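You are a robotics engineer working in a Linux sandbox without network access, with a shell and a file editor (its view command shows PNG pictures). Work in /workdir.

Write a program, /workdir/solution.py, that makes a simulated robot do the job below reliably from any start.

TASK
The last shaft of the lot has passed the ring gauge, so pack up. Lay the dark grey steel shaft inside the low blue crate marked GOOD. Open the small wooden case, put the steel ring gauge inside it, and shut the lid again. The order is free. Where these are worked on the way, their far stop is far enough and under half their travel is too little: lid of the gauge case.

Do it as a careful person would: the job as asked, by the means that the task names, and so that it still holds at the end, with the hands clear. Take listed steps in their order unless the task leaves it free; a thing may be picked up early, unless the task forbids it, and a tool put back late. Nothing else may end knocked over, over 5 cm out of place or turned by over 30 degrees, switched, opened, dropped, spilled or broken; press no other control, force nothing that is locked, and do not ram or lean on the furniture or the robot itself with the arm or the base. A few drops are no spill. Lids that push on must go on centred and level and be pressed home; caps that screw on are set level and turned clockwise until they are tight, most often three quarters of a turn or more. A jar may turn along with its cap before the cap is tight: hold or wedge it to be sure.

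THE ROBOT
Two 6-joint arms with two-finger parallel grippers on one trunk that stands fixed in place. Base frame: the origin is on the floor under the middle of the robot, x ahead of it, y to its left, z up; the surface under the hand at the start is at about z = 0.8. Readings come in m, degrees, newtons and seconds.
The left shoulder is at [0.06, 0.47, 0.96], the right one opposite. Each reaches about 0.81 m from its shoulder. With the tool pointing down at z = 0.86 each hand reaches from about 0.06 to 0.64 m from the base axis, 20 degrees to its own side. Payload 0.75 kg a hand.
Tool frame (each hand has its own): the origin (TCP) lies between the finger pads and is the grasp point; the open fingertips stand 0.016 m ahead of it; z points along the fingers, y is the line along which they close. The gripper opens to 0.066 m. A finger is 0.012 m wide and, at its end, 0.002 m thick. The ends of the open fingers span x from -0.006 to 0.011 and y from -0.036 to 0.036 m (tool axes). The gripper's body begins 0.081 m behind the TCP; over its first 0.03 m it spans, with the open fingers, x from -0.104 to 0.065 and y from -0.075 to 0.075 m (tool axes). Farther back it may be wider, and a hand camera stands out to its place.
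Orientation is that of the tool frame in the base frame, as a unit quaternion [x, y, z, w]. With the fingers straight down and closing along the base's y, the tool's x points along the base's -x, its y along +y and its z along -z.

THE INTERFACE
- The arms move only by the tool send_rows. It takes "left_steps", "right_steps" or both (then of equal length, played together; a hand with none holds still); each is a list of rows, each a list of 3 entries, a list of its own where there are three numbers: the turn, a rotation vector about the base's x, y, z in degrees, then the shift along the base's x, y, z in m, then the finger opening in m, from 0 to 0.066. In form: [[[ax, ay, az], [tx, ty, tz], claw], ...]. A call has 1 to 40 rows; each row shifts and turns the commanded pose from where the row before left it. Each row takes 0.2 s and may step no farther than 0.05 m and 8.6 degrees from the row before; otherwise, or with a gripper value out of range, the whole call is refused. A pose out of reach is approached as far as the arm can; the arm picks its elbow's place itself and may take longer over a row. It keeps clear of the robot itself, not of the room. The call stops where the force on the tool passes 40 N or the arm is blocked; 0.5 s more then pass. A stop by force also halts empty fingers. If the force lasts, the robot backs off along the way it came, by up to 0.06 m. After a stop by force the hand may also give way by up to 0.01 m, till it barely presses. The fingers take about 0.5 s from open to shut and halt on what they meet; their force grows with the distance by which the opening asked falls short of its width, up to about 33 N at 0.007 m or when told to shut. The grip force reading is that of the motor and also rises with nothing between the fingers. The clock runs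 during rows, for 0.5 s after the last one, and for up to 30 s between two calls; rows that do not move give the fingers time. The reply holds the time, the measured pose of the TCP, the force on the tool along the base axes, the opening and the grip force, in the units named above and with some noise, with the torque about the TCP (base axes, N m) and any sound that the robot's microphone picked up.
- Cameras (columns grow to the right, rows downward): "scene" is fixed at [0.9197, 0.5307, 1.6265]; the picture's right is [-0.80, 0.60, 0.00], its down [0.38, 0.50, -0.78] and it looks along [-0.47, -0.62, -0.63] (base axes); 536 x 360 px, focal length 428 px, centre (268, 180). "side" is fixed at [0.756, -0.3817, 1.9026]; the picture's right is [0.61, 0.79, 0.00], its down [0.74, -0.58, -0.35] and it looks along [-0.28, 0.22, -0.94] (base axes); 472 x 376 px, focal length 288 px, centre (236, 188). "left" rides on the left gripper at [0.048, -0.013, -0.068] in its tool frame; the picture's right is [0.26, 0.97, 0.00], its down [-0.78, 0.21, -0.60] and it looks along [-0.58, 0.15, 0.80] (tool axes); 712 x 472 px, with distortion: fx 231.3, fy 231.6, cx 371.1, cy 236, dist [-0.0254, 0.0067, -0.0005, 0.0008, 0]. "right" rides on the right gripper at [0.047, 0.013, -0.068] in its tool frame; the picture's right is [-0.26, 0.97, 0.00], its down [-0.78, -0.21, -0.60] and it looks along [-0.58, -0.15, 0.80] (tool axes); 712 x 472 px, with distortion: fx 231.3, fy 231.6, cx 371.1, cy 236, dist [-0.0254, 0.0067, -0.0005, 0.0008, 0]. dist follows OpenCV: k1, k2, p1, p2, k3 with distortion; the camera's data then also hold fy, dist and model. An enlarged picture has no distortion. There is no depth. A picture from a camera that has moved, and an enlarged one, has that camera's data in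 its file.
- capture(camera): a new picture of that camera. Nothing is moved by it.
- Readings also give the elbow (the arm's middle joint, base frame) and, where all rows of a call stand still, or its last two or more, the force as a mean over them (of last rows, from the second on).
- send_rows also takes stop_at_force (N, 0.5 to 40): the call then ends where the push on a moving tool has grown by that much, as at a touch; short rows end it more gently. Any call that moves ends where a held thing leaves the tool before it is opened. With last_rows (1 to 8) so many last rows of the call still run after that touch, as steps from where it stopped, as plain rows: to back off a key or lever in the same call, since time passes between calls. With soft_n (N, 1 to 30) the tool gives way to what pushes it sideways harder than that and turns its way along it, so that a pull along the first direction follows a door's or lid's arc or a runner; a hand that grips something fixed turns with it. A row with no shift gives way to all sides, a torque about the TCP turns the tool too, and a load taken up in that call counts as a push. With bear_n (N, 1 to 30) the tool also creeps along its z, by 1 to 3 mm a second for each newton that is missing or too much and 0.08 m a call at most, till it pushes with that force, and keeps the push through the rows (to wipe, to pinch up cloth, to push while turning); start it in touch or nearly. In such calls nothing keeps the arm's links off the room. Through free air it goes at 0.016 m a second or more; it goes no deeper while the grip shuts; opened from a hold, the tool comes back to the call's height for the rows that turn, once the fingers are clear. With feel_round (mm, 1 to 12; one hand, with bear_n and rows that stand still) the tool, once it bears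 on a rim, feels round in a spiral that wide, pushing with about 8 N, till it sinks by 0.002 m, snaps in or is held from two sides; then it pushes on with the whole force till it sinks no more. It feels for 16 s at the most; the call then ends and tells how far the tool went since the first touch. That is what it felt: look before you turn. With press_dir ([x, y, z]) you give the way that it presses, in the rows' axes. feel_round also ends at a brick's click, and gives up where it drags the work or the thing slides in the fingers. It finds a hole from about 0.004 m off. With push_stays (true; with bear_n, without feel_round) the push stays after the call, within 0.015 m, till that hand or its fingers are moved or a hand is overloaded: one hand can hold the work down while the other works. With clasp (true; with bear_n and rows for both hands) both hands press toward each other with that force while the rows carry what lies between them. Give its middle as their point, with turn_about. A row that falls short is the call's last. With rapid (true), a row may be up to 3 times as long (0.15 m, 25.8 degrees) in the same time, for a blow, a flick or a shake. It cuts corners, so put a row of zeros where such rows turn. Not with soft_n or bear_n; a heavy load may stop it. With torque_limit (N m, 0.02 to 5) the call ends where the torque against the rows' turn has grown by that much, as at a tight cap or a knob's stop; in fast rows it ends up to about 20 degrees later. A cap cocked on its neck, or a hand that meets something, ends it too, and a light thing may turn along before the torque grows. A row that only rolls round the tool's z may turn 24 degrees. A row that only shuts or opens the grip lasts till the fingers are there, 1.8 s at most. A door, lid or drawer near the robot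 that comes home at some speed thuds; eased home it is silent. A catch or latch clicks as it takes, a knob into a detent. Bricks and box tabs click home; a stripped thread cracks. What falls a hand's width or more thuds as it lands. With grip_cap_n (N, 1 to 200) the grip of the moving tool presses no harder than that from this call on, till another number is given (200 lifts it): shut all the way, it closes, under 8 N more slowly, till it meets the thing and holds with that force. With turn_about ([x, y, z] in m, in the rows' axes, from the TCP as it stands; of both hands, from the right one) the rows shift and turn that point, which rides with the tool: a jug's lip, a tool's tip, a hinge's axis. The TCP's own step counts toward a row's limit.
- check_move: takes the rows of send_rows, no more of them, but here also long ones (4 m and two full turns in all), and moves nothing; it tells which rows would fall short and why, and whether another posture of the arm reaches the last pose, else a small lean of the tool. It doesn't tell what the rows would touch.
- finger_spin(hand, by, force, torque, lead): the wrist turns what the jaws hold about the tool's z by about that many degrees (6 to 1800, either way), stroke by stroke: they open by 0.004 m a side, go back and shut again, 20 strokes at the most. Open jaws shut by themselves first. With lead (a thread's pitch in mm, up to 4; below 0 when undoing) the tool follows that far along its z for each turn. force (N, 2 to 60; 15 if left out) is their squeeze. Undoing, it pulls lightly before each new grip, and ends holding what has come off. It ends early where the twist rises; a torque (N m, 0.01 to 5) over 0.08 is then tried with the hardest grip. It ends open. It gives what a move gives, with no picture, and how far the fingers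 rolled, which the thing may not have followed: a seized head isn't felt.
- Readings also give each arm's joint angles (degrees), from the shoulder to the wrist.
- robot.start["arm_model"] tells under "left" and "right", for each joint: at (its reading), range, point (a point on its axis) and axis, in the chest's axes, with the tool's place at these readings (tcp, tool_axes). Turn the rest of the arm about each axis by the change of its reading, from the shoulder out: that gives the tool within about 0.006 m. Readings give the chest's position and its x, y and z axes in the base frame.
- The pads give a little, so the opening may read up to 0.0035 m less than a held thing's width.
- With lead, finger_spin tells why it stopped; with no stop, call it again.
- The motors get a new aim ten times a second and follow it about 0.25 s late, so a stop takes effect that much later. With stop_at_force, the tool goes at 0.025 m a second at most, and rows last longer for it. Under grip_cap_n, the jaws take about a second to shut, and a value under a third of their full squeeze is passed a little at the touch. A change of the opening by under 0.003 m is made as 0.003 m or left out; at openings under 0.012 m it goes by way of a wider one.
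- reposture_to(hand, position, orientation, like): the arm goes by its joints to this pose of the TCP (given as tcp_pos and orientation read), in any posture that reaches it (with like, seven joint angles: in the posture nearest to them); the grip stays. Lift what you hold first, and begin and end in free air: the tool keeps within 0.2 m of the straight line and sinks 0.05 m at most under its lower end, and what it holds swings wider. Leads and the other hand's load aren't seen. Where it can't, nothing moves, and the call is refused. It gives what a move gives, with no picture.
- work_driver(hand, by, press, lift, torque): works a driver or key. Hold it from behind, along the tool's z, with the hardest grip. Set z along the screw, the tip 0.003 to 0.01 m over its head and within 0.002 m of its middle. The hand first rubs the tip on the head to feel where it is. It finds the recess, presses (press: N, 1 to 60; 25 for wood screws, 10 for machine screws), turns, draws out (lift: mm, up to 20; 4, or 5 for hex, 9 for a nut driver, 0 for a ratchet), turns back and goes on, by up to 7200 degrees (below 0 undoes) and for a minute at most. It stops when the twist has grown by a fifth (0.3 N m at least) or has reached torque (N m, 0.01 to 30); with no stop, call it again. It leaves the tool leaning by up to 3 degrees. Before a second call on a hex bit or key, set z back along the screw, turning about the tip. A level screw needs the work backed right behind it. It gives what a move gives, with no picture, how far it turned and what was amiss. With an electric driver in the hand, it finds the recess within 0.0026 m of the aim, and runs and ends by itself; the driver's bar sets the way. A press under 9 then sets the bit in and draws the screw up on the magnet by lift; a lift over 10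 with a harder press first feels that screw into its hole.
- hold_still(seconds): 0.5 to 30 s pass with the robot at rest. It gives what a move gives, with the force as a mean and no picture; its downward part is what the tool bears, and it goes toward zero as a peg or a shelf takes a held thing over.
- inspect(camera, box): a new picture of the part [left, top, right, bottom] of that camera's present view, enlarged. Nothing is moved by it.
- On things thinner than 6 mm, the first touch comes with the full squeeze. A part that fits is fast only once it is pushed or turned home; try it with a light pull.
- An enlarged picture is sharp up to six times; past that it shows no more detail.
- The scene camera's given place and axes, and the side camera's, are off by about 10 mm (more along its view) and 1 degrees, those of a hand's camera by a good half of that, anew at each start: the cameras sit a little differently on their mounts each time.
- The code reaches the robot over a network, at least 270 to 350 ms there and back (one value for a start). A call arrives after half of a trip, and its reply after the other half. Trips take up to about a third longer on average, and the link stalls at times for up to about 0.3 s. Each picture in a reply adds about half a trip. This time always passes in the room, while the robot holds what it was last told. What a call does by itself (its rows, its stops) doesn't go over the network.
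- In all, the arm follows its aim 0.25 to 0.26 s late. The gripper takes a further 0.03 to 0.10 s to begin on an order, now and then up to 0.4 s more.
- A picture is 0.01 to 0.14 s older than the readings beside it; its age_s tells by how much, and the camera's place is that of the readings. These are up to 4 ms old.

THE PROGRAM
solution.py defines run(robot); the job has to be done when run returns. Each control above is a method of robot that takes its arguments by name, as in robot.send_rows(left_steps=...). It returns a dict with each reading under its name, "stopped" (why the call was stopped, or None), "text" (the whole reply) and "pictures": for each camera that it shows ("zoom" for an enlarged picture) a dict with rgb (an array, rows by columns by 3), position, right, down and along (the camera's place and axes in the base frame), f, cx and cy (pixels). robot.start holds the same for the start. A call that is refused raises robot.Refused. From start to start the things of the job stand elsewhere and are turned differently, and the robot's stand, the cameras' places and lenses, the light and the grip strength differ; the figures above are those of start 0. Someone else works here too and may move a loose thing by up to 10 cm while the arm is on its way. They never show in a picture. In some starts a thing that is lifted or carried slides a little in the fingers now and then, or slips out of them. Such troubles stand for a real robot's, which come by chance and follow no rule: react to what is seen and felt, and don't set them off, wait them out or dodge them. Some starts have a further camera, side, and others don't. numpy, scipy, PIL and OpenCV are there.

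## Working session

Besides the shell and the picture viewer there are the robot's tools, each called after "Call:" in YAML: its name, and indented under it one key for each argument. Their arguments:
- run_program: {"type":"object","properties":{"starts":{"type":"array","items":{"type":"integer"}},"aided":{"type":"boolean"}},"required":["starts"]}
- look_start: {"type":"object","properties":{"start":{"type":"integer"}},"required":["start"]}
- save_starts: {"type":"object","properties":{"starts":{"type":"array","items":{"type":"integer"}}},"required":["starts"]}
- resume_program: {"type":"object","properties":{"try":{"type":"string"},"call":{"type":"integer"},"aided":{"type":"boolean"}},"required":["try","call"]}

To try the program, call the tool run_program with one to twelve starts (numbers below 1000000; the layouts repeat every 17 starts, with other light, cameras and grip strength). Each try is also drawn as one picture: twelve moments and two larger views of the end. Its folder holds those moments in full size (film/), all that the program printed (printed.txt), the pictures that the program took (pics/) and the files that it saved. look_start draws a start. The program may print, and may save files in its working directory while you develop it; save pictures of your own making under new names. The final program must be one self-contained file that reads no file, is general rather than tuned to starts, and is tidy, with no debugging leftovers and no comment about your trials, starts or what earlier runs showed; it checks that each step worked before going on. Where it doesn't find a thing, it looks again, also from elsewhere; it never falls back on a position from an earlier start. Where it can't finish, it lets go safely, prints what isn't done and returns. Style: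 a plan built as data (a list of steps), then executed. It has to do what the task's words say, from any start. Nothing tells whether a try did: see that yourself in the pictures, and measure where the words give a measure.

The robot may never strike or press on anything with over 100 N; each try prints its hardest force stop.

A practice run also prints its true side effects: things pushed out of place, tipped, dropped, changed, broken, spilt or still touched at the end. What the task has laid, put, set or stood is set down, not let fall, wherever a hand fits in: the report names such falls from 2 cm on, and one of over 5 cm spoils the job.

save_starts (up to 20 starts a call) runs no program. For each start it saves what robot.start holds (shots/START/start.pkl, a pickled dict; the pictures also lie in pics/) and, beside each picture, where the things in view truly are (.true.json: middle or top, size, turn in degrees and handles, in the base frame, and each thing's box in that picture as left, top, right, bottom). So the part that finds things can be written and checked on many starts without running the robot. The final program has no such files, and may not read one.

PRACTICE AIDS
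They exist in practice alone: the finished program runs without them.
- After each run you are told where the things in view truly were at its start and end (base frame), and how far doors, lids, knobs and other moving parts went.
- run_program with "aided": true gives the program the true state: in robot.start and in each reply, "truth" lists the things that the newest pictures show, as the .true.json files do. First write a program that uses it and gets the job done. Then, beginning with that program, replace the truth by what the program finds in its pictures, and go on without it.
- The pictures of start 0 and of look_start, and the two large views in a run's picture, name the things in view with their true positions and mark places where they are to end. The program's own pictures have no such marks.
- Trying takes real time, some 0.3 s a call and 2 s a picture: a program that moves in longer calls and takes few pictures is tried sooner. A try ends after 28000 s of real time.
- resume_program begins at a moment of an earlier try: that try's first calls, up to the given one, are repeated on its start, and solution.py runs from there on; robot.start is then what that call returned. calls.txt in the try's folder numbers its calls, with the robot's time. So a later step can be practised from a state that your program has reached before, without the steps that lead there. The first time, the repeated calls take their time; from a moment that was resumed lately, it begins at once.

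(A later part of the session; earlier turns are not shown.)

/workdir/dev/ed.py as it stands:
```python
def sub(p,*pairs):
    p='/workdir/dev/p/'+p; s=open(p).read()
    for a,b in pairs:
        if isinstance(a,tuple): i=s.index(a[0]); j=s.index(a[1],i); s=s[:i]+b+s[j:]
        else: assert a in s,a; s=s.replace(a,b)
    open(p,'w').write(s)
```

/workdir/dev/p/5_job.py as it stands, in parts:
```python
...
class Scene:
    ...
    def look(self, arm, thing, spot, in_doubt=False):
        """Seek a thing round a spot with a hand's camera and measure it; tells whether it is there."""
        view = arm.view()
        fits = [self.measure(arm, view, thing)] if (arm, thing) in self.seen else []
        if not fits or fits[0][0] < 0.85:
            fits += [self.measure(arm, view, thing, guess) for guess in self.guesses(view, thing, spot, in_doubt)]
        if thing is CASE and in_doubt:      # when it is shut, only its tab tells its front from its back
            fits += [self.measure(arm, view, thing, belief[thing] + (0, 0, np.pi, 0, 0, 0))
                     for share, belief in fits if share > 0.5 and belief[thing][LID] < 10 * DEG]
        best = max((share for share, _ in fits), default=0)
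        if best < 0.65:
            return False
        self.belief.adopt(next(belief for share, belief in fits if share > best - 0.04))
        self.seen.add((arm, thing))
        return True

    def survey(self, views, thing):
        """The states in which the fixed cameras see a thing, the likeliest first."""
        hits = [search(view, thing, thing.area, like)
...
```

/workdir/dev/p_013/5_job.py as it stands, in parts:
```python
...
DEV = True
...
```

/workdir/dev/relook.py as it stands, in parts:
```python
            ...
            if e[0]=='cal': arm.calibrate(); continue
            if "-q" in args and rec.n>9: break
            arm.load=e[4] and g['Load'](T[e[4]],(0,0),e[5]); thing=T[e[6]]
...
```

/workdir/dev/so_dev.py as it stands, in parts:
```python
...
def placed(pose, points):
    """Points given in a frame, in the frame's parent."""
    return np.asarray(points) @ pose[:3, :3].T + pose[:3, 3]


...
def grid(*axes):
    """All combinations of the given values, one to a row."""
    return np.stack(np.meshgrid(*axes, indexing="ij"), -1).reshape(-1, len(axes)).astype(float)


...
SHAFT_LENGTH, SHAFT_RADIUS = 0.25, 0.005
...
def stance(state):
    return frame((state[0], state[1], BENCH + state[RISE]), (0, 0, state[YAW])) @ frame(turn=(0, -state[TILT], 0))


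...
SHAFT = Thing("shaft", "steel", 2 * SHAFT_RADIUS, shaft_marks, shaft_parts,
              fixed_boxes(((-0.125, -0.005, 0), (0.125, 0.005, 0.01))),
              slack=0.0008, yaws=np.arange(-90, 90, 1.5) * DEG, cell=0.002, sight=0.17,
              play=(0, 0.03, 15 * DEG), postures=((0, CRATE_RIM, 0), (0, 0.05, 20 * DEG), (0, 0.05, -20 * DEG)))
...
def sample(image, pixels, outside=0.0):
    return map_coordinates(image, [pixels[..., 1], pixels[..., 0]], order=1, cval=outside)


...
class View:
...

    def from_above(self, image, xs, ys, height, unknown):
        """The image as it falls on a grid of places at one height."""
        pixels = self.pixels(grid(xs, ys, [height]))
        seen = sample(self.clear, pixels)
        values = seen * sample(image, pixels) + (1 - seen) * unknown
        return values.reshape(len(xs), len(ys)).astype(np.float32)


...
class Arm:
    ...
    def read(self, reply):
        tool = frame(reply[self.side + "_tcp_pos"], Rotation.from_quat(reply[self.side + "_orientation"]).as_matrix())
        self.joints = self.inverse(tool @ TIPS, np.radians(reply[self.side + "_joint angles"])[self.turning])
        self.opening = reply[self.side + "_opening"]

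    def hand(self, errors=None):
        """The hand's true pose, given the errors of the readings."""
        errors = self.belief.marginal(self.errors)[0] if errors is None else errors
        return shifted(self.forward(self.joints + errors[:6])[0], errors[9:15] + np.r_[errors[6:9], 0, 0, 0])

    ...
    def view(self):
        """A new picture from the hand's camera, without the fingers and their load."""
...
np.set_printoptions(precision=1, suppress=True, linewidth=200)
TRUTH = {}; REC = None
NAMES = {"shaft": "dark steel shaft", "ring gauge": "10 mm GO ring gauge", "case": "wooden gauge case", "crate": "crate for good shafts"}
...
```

```bash
cd /workdir && for s in 603 604; do echo == $s; sed -n '/STEP lay/,$p' runs/038_start$s/out.txt | cut -c1-150 | head -44; done; python3 - <<'E'
import cv2,numpy as np,glob
ims=[]
for s in range(600,606):
    for f in sorted(glob.glob(f'/workdir/runs/038_start{s}/ov/*_1_shaf.jpg'))[1:3]:
        im=cv2.resize(cv2.imread(f),(480,318)); cv2.putText(im,f'{s} {f[-13:-9]}',(5,20),0,0.7,(0,0,255),2); ims.append(im)
cv2.imwrite('/workdir/dev/a.png',np.vstack([np.hstack(ims[i:i+4]) for i in range(0,12,4)]))
E
```

```text
== 603
STEP lay the shaft in the crate
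  t27 c9 r -> [310 -218 970 | -12 0 0] e [-1.6  0.7  2.4] F [2 0 6] op 65.9   
M#6_1 r shaft free 1.00 at [ 284.4 -215.6] yaw 75.9 off [-0.6  0.4] -1.1 dz 0.1 so 0.98
  search shaft 0.97 [ 284. -216.] 76 0
M#6_2 r shaft free 1.00 at [ 283.9 -215.7] yaw 75.9 off [-1.1  0.3] -1.1 dz 0.0 so 0.98
route 3.1 right 10 crate
grasp 0.2 [ 0.  0. 10.]
  grip r (0.044,) op 44.0 gf 0.0 F [-4 -3 -6] [308 -218 969 | -12 -0 0] 
INJECT slide -0.055
  t54 c12 r -> [269 -276 849 | 76 0 10] e [ 2.4 -0.5  4.2] F [0 1 8] op 44.0   
M#7_1 r shaft stay 0.98 at [ 270.5 -270.1] yaw 75.6 off [-14.5 -54.1] -1.4 dz -0.9 so 0.99
  t57 c14 r -> [270 -273 820 | 76 0 10] e [-0.8  0.4 -0. ] F [3 1 8] op 44.0   
M#8_1 r shaft stay 0.98 at [ 270.5 -270.1] yaw 75.5 off [-14.5 -54.1] -1.5 dz -0.3 so 1.00
  t59 c16 r -> [271 -269 815 | 75 0 10] e [-0.7  0.1 -0.2] F [-9 -8  4] op 44.0   
  t61 c17 r -> [271 -269 797 | 75 0 10] e [1.  0.3 3.8] F [-5 -2 -2] op 43.7 G  STOP stopped in row 2 (right hand): the force on the tool changed by a
   INHAND teel shaft [-46.7   3.5  24.2] at [ 286. -216.  805.] [0.8, 0.811] t 62.9
  grip r (0,) op 8.9 gf 33.3 F [ 3  1 -1] [272 -269 801 | 76 -0 10] 
  t64 c19 r -> [272 -269 831 | 76 -0 10] e [1.6 1.3 4.2] F [  0  -1 -14] op 8.9   
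berth 2.8 [-37.8   0.7  14.5] [-50.  25.  10.]
   INHAND teel shaft [-45.    2.5  30.3] at [ 567. -403.  923.] [0.9, 0.946] t 73.1
  t73 c20 r -> [531 -369 930 | -52 25 10] e [-1.1  1.4 -4.7] F [-13  -4   0] op 8.9   
M#9_1 r crate stay 0.94 at [ 728.7 -374.9] yaw -1.2 off [-1.3 -4.9] -1.2 dz 1.7 so 0.77
   INHAND teel shaft [-46.4   4.6  13. ] at [ 723. -415.  858.] [0.829, 0.887] t 78.8
  t79 c22 r -> [691 -373 845 | -51 25 10] e [ 1.  -1.1 -0.6] F [5 0 7] op 8.9   
   INHAND teel shaft [-46.1   3.8   8.4] at [ 719. -414.  850.] [0.812, 0.888] t 80.2
  t80 c23 r -> [691 -373 832 | -51 25 10] e [0.7 1.8 1.3] F [9 1 8] op 8.9   
  t82 c24 r -> [691 -373 814 | -51 25 10] e [ 5.1  2.9 18.2] F [ 4  2 16] op 8.9 G  
  t84 c25 r -> [691 -373 810 | -51 25 10] e [ 7.4  3.8 21. ] F [-1  0  2] op 8.9 G  STOP stopped in row 3 (right hand): the force on the tool changed 
  t86 c26 r -> [691 -373 806 | -51 25 10] e [ 7.7  3.9 25. ] F [-1  0  2] op 8.9 G  STOP stopped in row 2 (right hand): the force on the tool changed 
lay the shaft in the crate: the right hand did not get down
  t88 c27 r -> [699 -369 851 | -50 27 11] e [ 1.   1.1 -1.2] F [ -2   0 -11] op 8.9   
   INHAND teel shaft [-48.5   2.2   7.5] at [ 615. -389. 1024.] [0.989, 1.058] t 93.5
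  t94 c28 r -> [561 -399 998 | 8 0 8] e [3.8 0.2 8.2] F [27  3  5] op 8.9   
M#10_1 r crate free 0.98 at [ 729.4 -374. ] yaw -1.2 off [-0.6 -4. ] -1.2 dz -0.3 so 1.00
  search crate 0.30 [ 729. -390.] -10 0
berth 2.8 [-37.8   0.7  14.5] [-50.  25.  10.]
  t101 c30 r -> [532 -369 930 | -51 25 10] e [-1.7  0.6  6.3] F [2 2 6] op 8.9   
  t102 c31 r -> [532 -369 930 | -51 25 10] e [-0.1 -2.5  0.1] F [2 1 6] op 8.9   
M#11_1 r crate stay 0.93 at [ 729.4 -374.8] yaw -1.2 off [-0.6 -4.8] -1.2 dz 0.5 so 0.75
  t108 c33 r -> [692 -373 845 | -51 25 10] e [ 0.   0.2 -3.4] F [1 0 5] op 8.9   
  t109 c34 r -> [692 -373 832 | -51 25 10] e [0.7 2.5 1. ] F [ 6 -1  4] op 8.9   
   INHAND teel shaft [-45.5   4.3   6.6] at [ 723. -412.  850.] [0.811, 0.889] t 110.8
  t111 c35 r -> [692 -373 814 | -51 25 10] e [ 5.2  3.4 16.4] F [ 6  2 14] op 8.9 G  
  t113 c36 r -> [692 -373 810 | -51 25 10] e [ 6.8  4.2 19.6] F [0 0 1] op 8.9 G  STOP stopped in row 3 (right hand): the force on the tool changed by
== 604
STEP lay the shaft in the crate
  t28 c9 r -> [332 -182 970 | -11 0 0] e [ 0.3  1.7 -1. ] F [3 2 7] op 66.0   
M#6_1 r shaft free 1.00 at [ 334.8 -186.5] yaw 81.2 off [-2.2  1.5] 0.2 dz -0.1 so 0.99
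  search shaft 0.98 [ 336. -194.] 81 0
M#6_2 r shaft free 1.00 at [ 337.5 -189.1] yaw 80.8 off [ 0.5 -1.1] -0.2 dz -0.1 so 0.99
route 3.7 right 25 crate
grasp 1.1 [ 0.  0. 25.]
  grip r (0.044,) op 44.1 gf 0.1 F [-6 -5 -7] [329 -179 967 | -11 -1 -0] 
INJECT slide 0.08
  t56 c12 r -> [344 -126 846 | 81 0 25] e [ 3.1 -2.3  2.3] F [3 2 7] op 44.1   
M#7_1 r shaft stay 0.75 at [ 345.7 -108.1] yaw 81.3 off [ 8.7 79.9] 0.3 dz -0.9 so 0.56
M#7_2 r shaft free 0.40 at [356.9 -70.6] yaw 80.5 off [ 19.9 117.4] -0.5 dz -3.3 so 0.42
  search shaft 0.52 [415.  13.] 59 0
M#7_3 r shaft free 0.08 at [419.3  22.8] yaw 58.4 off [ 82.3 210.8] -22.6 dz -0.7 so 0.27
  t60 c14 r -> [345 -114 819 | 81 0 25] e [-0.6  0.  -0.5] F [-8 -8  3] op 44.1   
M#8_1 r shaft stay 0.79 at [ 345.5 -108.1] yaw 81.4 off [ 8.5 79.9] 0.4 dz 0.8 so 0.56
M#8_2 r shaft free 0.73 at [ 346.  -109.5] yaw 81.3 off [ 9.  78.5] 0.3 dz 0.6 so 0.57
  search shaft 0.58 [408.  14.] 59 0
M#8_3 r shaft free 0.07 at [412.3  25.8] yaw 59.4 off [ 75.3 213.8] -21.6 dz 0.3 so 0.27
  t63 c16 r -> [346 -106 816 | 81 0 25] e [-0.7 -1.  -1.3] F [ -9 -10   4] op 44.1   
  t65 c17 r -> [346 -106 798 | 81 0 25] e [0.2 0.9 3.7] F [ 3  0 12] op 44.1 G  
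  grip r (0,) op 9.0 gf 24.8 F [-6 -5  3] [344 -104 802 | 82 -0 26] 
   MOVED teel shaft [ 337. -188.  805.] -> [ 336. -189.  829.] yaw -99.0 -99.0 t 67.5
  t68 c19 r -> [344 -104 832 | 82 -0 26] e [ 0.2 -1.  -5.6] F [ -2   0 -11] op 9.0   
berth 2.5 [-37.7   0.9  14.6] [ 50. -15.  25.]
   MOVED teel shaft [ 336. -189.  829.] -> [ 476. -381.  933.] yaw -99.0 -130.0 t 73.9
  t74 c20 r -> [529 -315 930 | 50 -15 25] e [-1.1  0.1  0.1] F [-10  -4  -1] op 9.0   
M#9_1 r crate stay 0.99 at [ 727.7 -316.6] yaw 0.4 off [-2.3  3.4] 0.4 dz -1.0 so 0.90
   MOVED teel shaft [ 476. -381.  933.] -> [ 636. -380.  860.] yaw -130.0 -132.0 t 79.3
  t79 c22 r -> [690 -316 845 | 50 -15 25] e [-0.4  0.4 -5.3] F [6 1 6] op 9.3   
   MOVED teel shaft [ 636. -380.  860.] -> [ 636. -380.  856.] yaw -132.0 -133.0 t 80.5
  t80 c23 r -> [690 -316 832 | 50 -15 25] e [ 0.7 -1.5  1.1] F [6 2 6] op 9.0   
   MOVED teel shaft [ 636. -380.  856.] -> [ 638. -377.  850.] yaw -133.0 -135.0 t 82.3
  t82 c24 r -> [690 -316 814 | 50 -15 25] e [ 3.2 -0.1 10.1] F [-8 -3 10] op 9.0 G  
  grip r (0.024,) op 24.0 gf 0.0 F [-3 -1  2] [693 -316 823 | 50 -16 26] 
  t85 c26 r -> [693 -316 873 | 50 -16 26] e [ -3.5  -0.3 -14.3] F [-3 -2 -9] op 24.0   
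  t89 c27 r -> [610 -399 944 | 43 0 16] e [3.2 0.6 4.5] F [25  1  2] op 24.0   
  grip r (0.066,) op 65.7 gf 0.1 F [10  1  3] [613 -398 949 | 44 -0 16] 
M#10_1 r shaft stay 0.74 at [ 682.3 -325.6] yaw 47.1 off [45.3 51.4] 2.1 dz 0.0 so 0.71
M#10_2 r shaft free 0.73 at [ 682.4 -325.3] yaw 47.2 off [45.4 51.7] 2.2 dz -0.6 so 0.71
  search shaft 0.74 [ 645. -367.] 47 0
M#10_3 r shaft free 1.00 at [ 632.5 -378.2] yaw 47.3 off [-4.5 -1.2] 2.3 dz 0.1 so 1.00
  t94 c30 r -> [569 -430 965 | 39 0 4] e [ 2.1 -2.9  2.4] F [24  1  3] op 65.7   
M#11_1 r shaft stay 0.87 at [ 632.2 -377.7] yaw 48.0 off [-4.8 -0.7] 3.0 dz -0.3 so 0.94
```

View /workdir/dev/a.png

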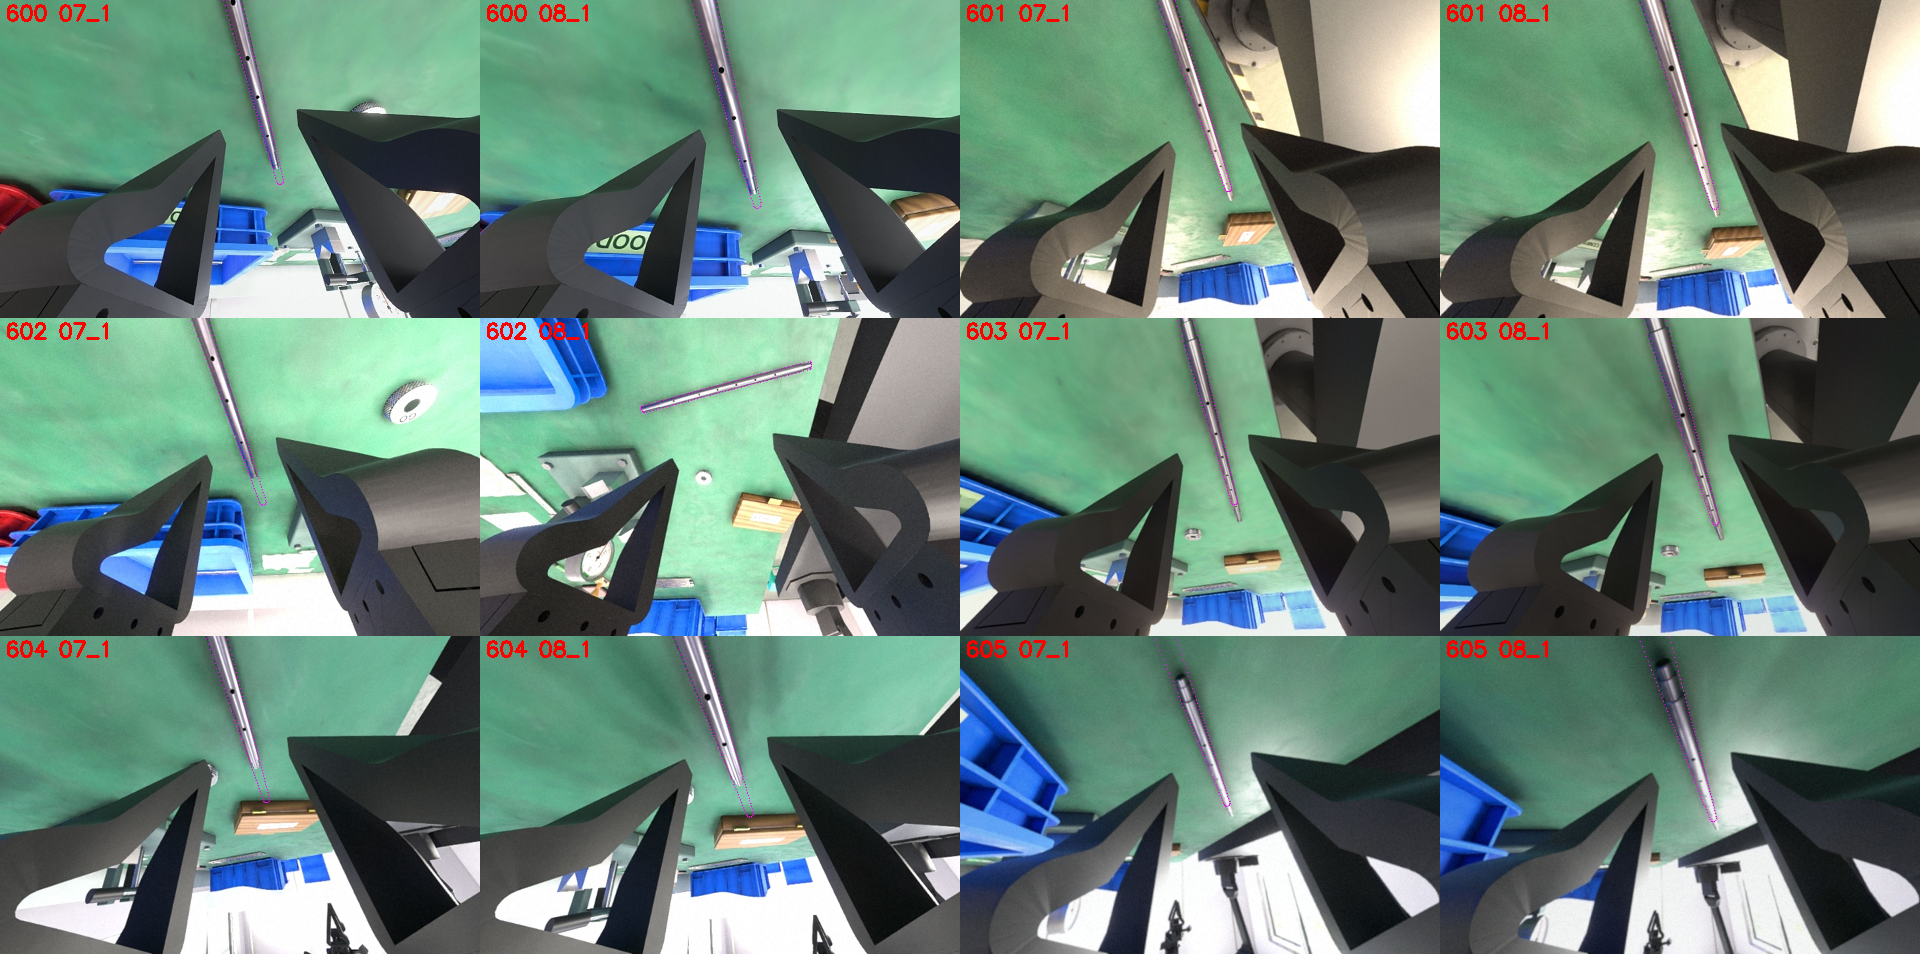

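```bash
cd /workdir && python3 - <<'E'
exec(open('/workdir/dev/ed.py').read())
sub('3_view.py',('''    def from_above(self,''','''    def slip(self, state):
        """How far along its length the shaft lies from a state, judged by where its ends show."""
        along = np.linspace(-SHAFT_LENGTH, SHAFT_LENGTH, 101)
        pixels = self.pixels(placed(stance(state), grid(np.arange(-4, 5) * 0.003, along, [SHAFT_RADIUS])[:, [1, 0, 2]]))
        contrast = sample(self.contrast(SHAFT.colour), pixels).reshape(9, -1)
        seen = (sample(self.clear, pixels).reshape(9, -1) > 0.99).all(0)
        ridge = seen * (contrast[[0, -1]].min(0) / (contrast[3:6].min(0) + 10) - 1)
        slips = along[25:76]
        return slips[np.argmax(np.convolve(np.clip(ridge - seen * 0.7, -0.7, 0.7), np.ones(51), "valid") - 10 * abs(slips))]

    def from_above(self,'''))
sub('5_job.py',('''measure it; tells whether it is there."""''','''measure it; returns the view, if it is there."""'''),
('''        if best < 0.65:
            return False
''','''        if best < 0.65:
            return None
'''),('''        self.seen.add((arm, thing))
        return True
''','''        self.seen.add((arm, thing))
        view.camera = arm.hand() @ arm.mount
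        if thing is SHAFT: KEEP.append((view.lens, view.camera, view.clear > 0, self[thing], arm.hand()[2, 3], TRUTH.get(NAMES["shaft"], {}).get("centre")))  #DEV
        return view
'''))
E
sed -i 's/^TRUTH = {}; REC = None/TRUTH = {}; REC = None; KEEP = []/' dev/tail.py
grep -q KEEP dev/relook.py || cat >> dev/relook.py <<'E'
    if os.environ.get('KEEP'): pickle.dump(g['KEEP'],open('/workdir/dev/keep/'+os.path.basename(d)+'.pkl','wb'))
E
sed -i 's/^            if "-q" in args and rec.n>9: break/            if "-q" in args and e[6]=="case": break/' dev/relook.py
mkdir -p dev/keep; bash dev/build.sh; cp solution.py dev/so_dev.py
export OMP_NUM_THREADS=1 OPENBLAS_NUM_THREADS=1
ls -d runs/037_*356 runs/037_*40003 runs/037_*601 runs/036_* runs/035_* runs/030_* runs/031_* runs/032_* runs/018_* runs/020_* runs/019_* | grep -v 036_start356 | xargs -P2 -I{} sh -c 'KEEP=1 SOL=/workdir/dev/so_dev.py TAG=w python3 dev/relook.py -q {} > /dev/null 2>&1; rm -rf /tmp/rl/w$(basename {})'; ls dev/keep | wc -l
```

```text
1520 solution.py
54
```

```bash
cd /workdir; ls dev/p; wc -l dev/p/*; cat dev/p/3_view.py
```

```text
1_geo.py
2_things.py
3_view.py
4_arm.py
5_job.py
  101 dev/p/1_geo.py
  136 dev/p/2_things.py
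  282 dev/p/3_view.py
  319 dev/p/4_arm.py
  591 dev/p/5_job.py
 1429 total
# ---------------------------------------------------------------- pictures
# A hand's frame is the tool frame moved to the middle of the fingertips.

TIPS = frame((0.003, 0.0, 0.016))


def finger_outline(opening, side, length=0.02):
    """The corners of a fingertip's outline as its hand's camera sees it, in the hand's frame."""
    half, end = opening / 2, -0.003
    corners = np.array([[0.005 + 0.198 * length, half + 0.002 + 0.436 * length, end - length],
                        [0.005, half + 0.002, end], [0.005, half, end], [-0.005, half, end],
                        [-0.005 - 0.358 * length, half + 0.098 * length, end - length]])
    return corners * (1, side, 1)


def sample(image, pixels, outside=0.0):
    return map_coordinates(image, [pixels[..., 1], pixels[..., 0]], order=1, cval=outside)


def ramp(value, zero, one):
    return np.clip((value - zero) / (one - zero), 0, 1)


def camera_pose(picture):
    axes = np.array([picture["right"], picture["down"], picture["along"]]).T
    return frame(picture["position"], Rotation.from_matrix(axes).as_matrix())


def balanced(rgb):
    """A picture rid of the colour cast that its nearly grey parts show; what is overexposed stays as it is."""
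    top = rgb.max(2)
    grey = rgb[(rgb.min(2) > 0.72 * top) & (rgb[..., 1] < 1.12 * rgb[..., 0]) & (top > 25) & (top < 235)]
    gains = np.median(grey[:, 1:2] / grey, axis=0) if len(grey) > 0.02 * top.size else np.ones(3, np.float32)
    return rgb * gains ** ramp(rgb, 255, 215)


class View:
    """A picture and the pose of its camera."""

    def __init__(self, picture, camera):
        self.lens, self.camera = picture, camera
        self.rgb = balanced(cv2.GaussianBlur(picture["rgb"].astype(np.float32), (0, 0), 0.6))
        self.clear = np.ones(self.rgb.shape[:2], np.float32)

    def pixels(self, points, camera=None):
        return self.project(local(self.camera if camera is None else camera, points))

    def project(self, points):
        """The pixels of points given in the camera's frame."""
        x, y, z = np.moveaxis(points, -1, 0)
        x, y = (np.where(z > 1e-3, np.clip(v / np.maximum(z, 1e-3), -3, 3), 3) for v in (x, y))
        k1, k2, p1, p2, k3 = self.lens.get("dist", np.zeros(5))
        r = x * x + y * y
        scale = 1 + r * (k1 + r * (k2 + r * k3))
        u = x * scale + 2 * p1 * x * y + p2 * (r + 2 * x * x)
        v = y * scale + p1 * (r + 2 * y * y) + 2 * p2 * x * y
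        return np.stack([u * self.lens["f"] + self.lens["cx"] - 0.5,
                         v * self.lens.get("fy", self.lens["f"]) + self.lens["cy"] - 0.5], -1)

    def hide(self, outline):
        """Take no notice of a convex patch of the picture."""
        hull = cv2.convexHull(outline.round().astype(np.int32))
        cv2.fillPoly(self.clear, [hull], 0)
        cv2.polylines(self.clear, [hull], True, 0, 9)

    def hide_fingers(self, hand, opening):
        for side in (-1, 1):
            outline = self.pixels(placed(hand, finger_outline(opening, side)))
            outline[0] += 30 * (outline[0] - outline[1])
            outline[4] += 30 * (outline[4] - outline[3])
            self.hide(outline)

    def evidence(self, colour):
        """For each pixel, from 0 to 1, how well it has this kind of colour."""
        red, green, blue = np.moveaxis(self.rgb, -1, 0)
        greenness = (green - red) / (np.maximum(green, red) + 10)
        on_bench = (greenness > 0.15) & (green > blue + 3)
        bench = np.median(greenness[on_bench]) if on_bench.mean() > 0.02 else 0.4
        is_blue = ramp(blue - red, 42, 75) * ramp(blue - green, -20, -4)
        yellowness = (green - blue) / (green + 10)
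        glare = 0.15 * ramp(red, 215, 235) * ramp(yellowness, 0.07, 0.12)   # overexposed wood is pale yellow
        is_wood = (ramp(glare - greenness, 0.03, 0.12) * ramp(yellowness, 0.02, 0.12)
                   * ramp(green / (red + 1), 0.3, 0.42) * ramp(blue / (green + 1), 0.15, 0.3))
        pale = ramp(greenness / bench, 0.8, 0.45) * ramp(greenness, -0.25, -0.12) * (1 - is_wood)
        return {"blue": is_blue, "wood": is_wood, "steel": pale, "grey": pale * (1 - is_blue)}[colour]

    def contrast(self, colour):
        """A picture that is darker on a thing of this colour than around it."""
        if colour == "blue":
            return -60 * self.evidence(colour)
        greenness = self.rgb[..., 1] - self.rgb[..., 0]
        return greenness if colour == "wood" else np.abs(greenness)

    def patch(self, corners):
        """The pixels that span a convex part, whose corners are given in the camera's frame."""
        points = np.linspace(corners[:, None], corners[None], 8).reshape(-1, 3)
        return self.project(points[points[:, 2] > 0.01])

    def explained(self, colour, parts):
        """How much of a colour in and around some convex parts, given in the camera's frame, lies in them."""
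        outside = np.ones(self.clear.shape, np.uint8)
        for patch in filter(len, map(self.patch, parts)):
            cv2.fillPoly(outside, [cv2.convexHull(patch.round().astype(np.int32))], 0)
        away, weight = cv2.distanceTransform(outside, cv2.DIST_L2, 3), self.evidence(colour) * self.clear
        return weight[away < 4].sum() / (weight[away < 80].sum() + 1)

    def standing_out(self, thing, pose):
        """How much more a thing shows its colour than any side round it does; its pose is in the camera's frame."""
        evidence, (inside, beside) = self.evidence(thing.colour), thing.marks(LID_SHUT)

        def mean_at(points):
            pixels = self.project(placed(pose, points))
            seen = sample(self.clear, pixels)
            return seen @ sample(evidence, pixels) / (seen.sum() + 1e-6)

        return mean_at(inside) - max(min(mean_at(group), mean_at(group + thing.height * UP)) for group in beside)

    def slip(self, state):
        """How far along its length the shaft lies from a state, judged by where its ends show."""
        along = np.linspace(-SHAFT_LENGTH, SHAFT_LENGTH, 101)
        pixels = self.pixels(placed(stance(state), grid(np.arange(-4, 5) * 0.003, along, [SHAFT_RADIUS])[:, [1, 0, 2]]))
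        contrast = sample(self.contrast(SHAFT.colour), pixels).reshape(9, -1)
        seen = (sample(self.clear, pixels).reshape(9, -1) > 0.99).all(0)
        ridge = seen * (contrast[[0, -1]].min(0) / (contrast[3:6].min(0) + 10) - 1)
        slips = along[25:76]
        return slips[np.argmax(np.convolve(np.clip(ridge - seen * 0.7, -0.7, 0.7), np.ones(51), "valid") - 10 * abs(slips))]

    def from_above(self, image, xs, ys, height, unknown):
        """The image as it falls on a grid of places at one height."""
        pixels = self.pixels(grid(xs, ys, [height]))
        seen = sample(self.clear, pixels)
        values = seen * sample(image, pixels) + (1 - seen) * unknown
        return values.reshape(len(xs), len(ys)).astype(np.float32)


def search(view, thing, area, like):
    """How well a thing, lying like in some state, matches the picture at best in an area, and its state there."""
    cell, evidence, (inside, beside) = thing.cell, view.evidence(thing.colour), thing.marks(like[LID])
    pad = int(np.linalg.norm(np.vstack([inside, *beside])[:, :2], axis=1).max() / cell) + 2
    counts = [int((high - low) / cell) + 1 for low, high in zip(*area)]
    xs, ys = (low + cell * np.arange(-pad, count + pad) for low, count in zip(area[0], counts))
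    layers = {}

    def mean_at(points, yaw):
        total = np.zeros(counts, np.float32)
        for x, y, height in placed(stance(np.r_[0, 0, yaw, like[LID:]]), points):
            height = round(height, 3)
            if height not in layers:
                layers[height] = view.from_above(evidence, xs, ys, height, 0.35)
            i, j = pad + round(x / cell), pad + round(y / cell)
            total += layers[height][i:i + counts[0], j:j + counts[1]]
        return total / len(points)

    best = (-1.0, None)
    for yaw in like[YAW] + thing.yaws:
        around = [np.minimum(mean_at(group, yaw), mean_at(group + thing.height * UP, yaw)) for group in beside]
        scores = mean_at(inside, yaw) - (np.max(around, 0) + np.mean(around, 0)) / 2
        scores = cv2.GaussianBlur(scores, (0, 0), 0.6)
        i, j = np.unravel_index(np.argmax(scores), counts)
        if scores[i, j] > best[0]:
            best = (float(scores[i, j]), np.r_[xs[pad + i], ys[pad + j], yaw, like[LID:]])
    return best


def flattened(rays):
    """A projection that shows all of some rays: it looks along the axis of a narrow cone round them."""
    units, axis = rays / np.linalg.norm(rays, axis=1)[:, None], -UP
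    for step in range(2, 30):
        axis = axis + (units[np.argmin(units @ axis)] - axis) / step
    axes = np.linalg.svd(axis[None])[2]
    return lambda rays: (rays @ axes[1:].T / np.maximum(np.abs(rays @ axes[:1].T), 1e-3)).astype(np.float32)


def silhouette(parts, eye):
    """Points spread evenly over the outline of convex parts, as seen from an eye. For each point it
    gives itself, one a little farther along and one inside its part, as weights of the corners."""
    rays, firsts = np.vstack(parts) - eye, np.cumsum([0] + [len(part) for part in parts])
    flat, corner, lengths, rows = flattened(rays), np.eye(len(rays)), np.linalg.norm(rays, axis=1), []
    hulls = [first + cv2.convexHull(flat(part - eye), returnPoints=False)[:, 0] for first, part in zip(firsts, parts)]
    for hull, first, last in zip(hulls, firsts, firsts[1:]):
        others = [flat(rays[other]) for other in hulls if other is not hull]
        for a, b in zip(hull, np.roll(hull, 1)):
            angle = np.arccos(min(rays[a] @ rays[b] / (lengths[a] * lengths[b]), 1 - 1e-9))
            count = int(angle / 0.018) + 1
            sines = np.sin(angle * (np.arange(count) + 0.5) / count)
            for share in lengths[a] * sines / (lengths[a] * sines + lengths[b] * sines[::-1]):
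                along = corner[b] - corner[a]
                point = corner[a] + share * along
                spot = flat(point @ rays).tolist()
                if all(cv2.pointPolygonTest(other, spot, True) < -0.004 for other in others):
                    rows.append((point, point + 0.02 * along, point + 0.02 * (corner[first:last].mean(0) - point)))
    return np.swapaxes(rows, 0, 1)


def find_edges(view, contrast, pixels, widths):
    """The strongest rise of contrast across an outline, within some width of each of its points.

    Returns the edges' places, the outward normals, which points are in view and which of
    those have an edge."""
    spots, ahead, inner = pixels
    normals = (ahead - spots)[:, ::-1] * (1, -1)
    normals *= (np.sign(((spots - inner) * normals).sum(1)) / (np.linalg.norm(normals, axis=1) + 1e-9))[:, None]
    steps = np.arange(-np.ceil(widths.max()) - 2, np.ceil(widths.max()) + 2.1, 0.5)
    line = spots[:, None] + steps[:, None] * normals[:, None]
    clear = sample(view.clear, line) > 0.99
    rise = 2 * gaussian_filter1d(sample(contrast, line), 2.0, axis=1, order=1, mode="nearest")
    rise *= cv2.erode(clear.astype(np.uint8), np.ones((1, 7), np.uint8))
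    away = np.abs(steps) / widths[:, None]
    peak = np.argmax(np.where(away <= 1, rise * np.exp(-0.5 * away ** 2), -np.inf), axis=1)
    before, top, after = (rise[np.arange(len(peak)), peak + k] for k in (-1, 0, 1))
    offset = steps[peak] + np.clip(0.25 * (before - after) / np.minimum(before - 2 * top + after, -1e-6), -0.5, 0.5)
    in_view = clear[:, np.abs(steps) <= 2].all(1)
    return spots + offset[:, None] * normals, normals, in_view, in_view & (top > 2.5)


def slopes_of(function, values):
    here = function(values)
    return np.stack([(function(values + 1e-5 * unit) - here) / 1e-5 for unit in np.eye(len(values))], -1)


def robust_fit(misses, values, prior, sigma):
    """Least squares with a Gaussian prior (mean, covariance), discounting large misses.

    Returns the values and their covariance."""
    mean, firmness = prior[0], np.linalg.inv(prior[1])
    for _ in range(3):
        miss, slopes = misses(values), slopes_of(misses, values)
        share = min(1.0, 25 / len(miss))    # neighbouring edge points err alike
        weights = share / sigma ** 2 / (1 + (miss / (2 * sigma)) ** 2) ** 2
        curvature = slopes.T @ (weights[:, None] * slopes) + firmness
        values = values - np.linalg.solve(curvature, slopes.T @ (weights * miss) + firmness @ (values - mean))
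    return values, np.linalg.inv(curvature)


def fit_outline(view, contrast, outline, locate, prior, slack, widest=30):
    """Pull a modelled outline onto the picture's edges, searching less widely each round.

    outline(values) gives weights as silhouette does, locate(values, weights) their points in the
    camera's frame; the last value is how much wider than modelled the thing appears. Returns the
    values, their covariance, and the share of the visible outline that lies on edges."""
    values, points = prior[0], outline(prior[0])[0]
    slopes = slopes_of(lambda trial: locate(trial, points), values)[:, :2]
    doubt = np.sqrt(np.median(((slopes @ prior[1]) * slopes).sum((1, 2))))
    for progress in np.linspace(0, 1, 6):
        weights = outline(values)
        points = locate(values, weights)
        scales = view.lens["f"] / np.linalg.norm(points[0], axis=1)
        sigmas = np.maximum(slack * scales, 0.4)
        widths = np.clip(2 * doubt * scales, 4, widest) ** (1 - progress) * np.maximum(1.5 * sigmas, 2) ** progress
        edges, normals, in_view, found = find_edges(view, contrast, view.project(points), widths)
        if found.sum() < 12:
            return *prior, 0.0

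        def misses(trial, spots=weights[0][found], edges=edges[found], normals=normals[found], sigmas=sigmas[found]):
            return ((view.project(locate(trial, spots)) - edges) * normals).sum(1) + trial[-1] * sigmas

        values, covariance = robust_fit(misses, values, prior, np.maximum(sigmas, widths / 3)[found])
    return values, covariance, (np.abs(misses(values)) < 1 + sigmas[found]).sum() / in_view.sum()


def fit_mount(view, nominal, opening):
    """Where a hand's camera truly sits in the hand's frame, from the fingertips that it shows."""
    rows = []
    for side in (-1, 1):
        corners = finger_outline(opening, side)
        for a, b, count in ((0, 1, 14), (2, 3, 8), (3, 4, 14)):
            along = corners[b] - corners[a]
            for point in corners[a] + np.linspace(0.1, 0.9, count)[:, None] * along:
                rows.append((point, point + 0.02 * along, point + 0.02 * (corners.mean(0) - point)))
    points, brightness = np.swapaxes(rows, 0, 1), view.rgb.max(2)
    normals = find_edges(view, brightness, view.pixels(points, nominal), np.full(len(rows), 2.0))[1]
    shifts = grid(*[np.arange(-0.016, 0.0161, 0.001)] * 2, np.arange(-0.016, 0.0161, 0.002))
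    spots = view.pixels(points[0] - shifts[:, None], nominal)
    rises = sample(brightness, spots + 3 * normals) - sample(brightness, spots - 3 * normals)
    shift = shifts[np.argmax(np.clip(rises, -40, 40).sum(1))]
    prior = (np.r_[shift, np.zeros(4)], np.diag(np.square([0.005] * 3 + [0.4 * DEG] * 3 + [0.5])))
    values, _, share = fit_outline(
        view, brightness, lambda _: points,
        lambda trial, spots: local(shifted(nominal, trial[:6]), spots), prior, 0.0, widest=5)
    return shifted(nominal, values[:6]), share
```

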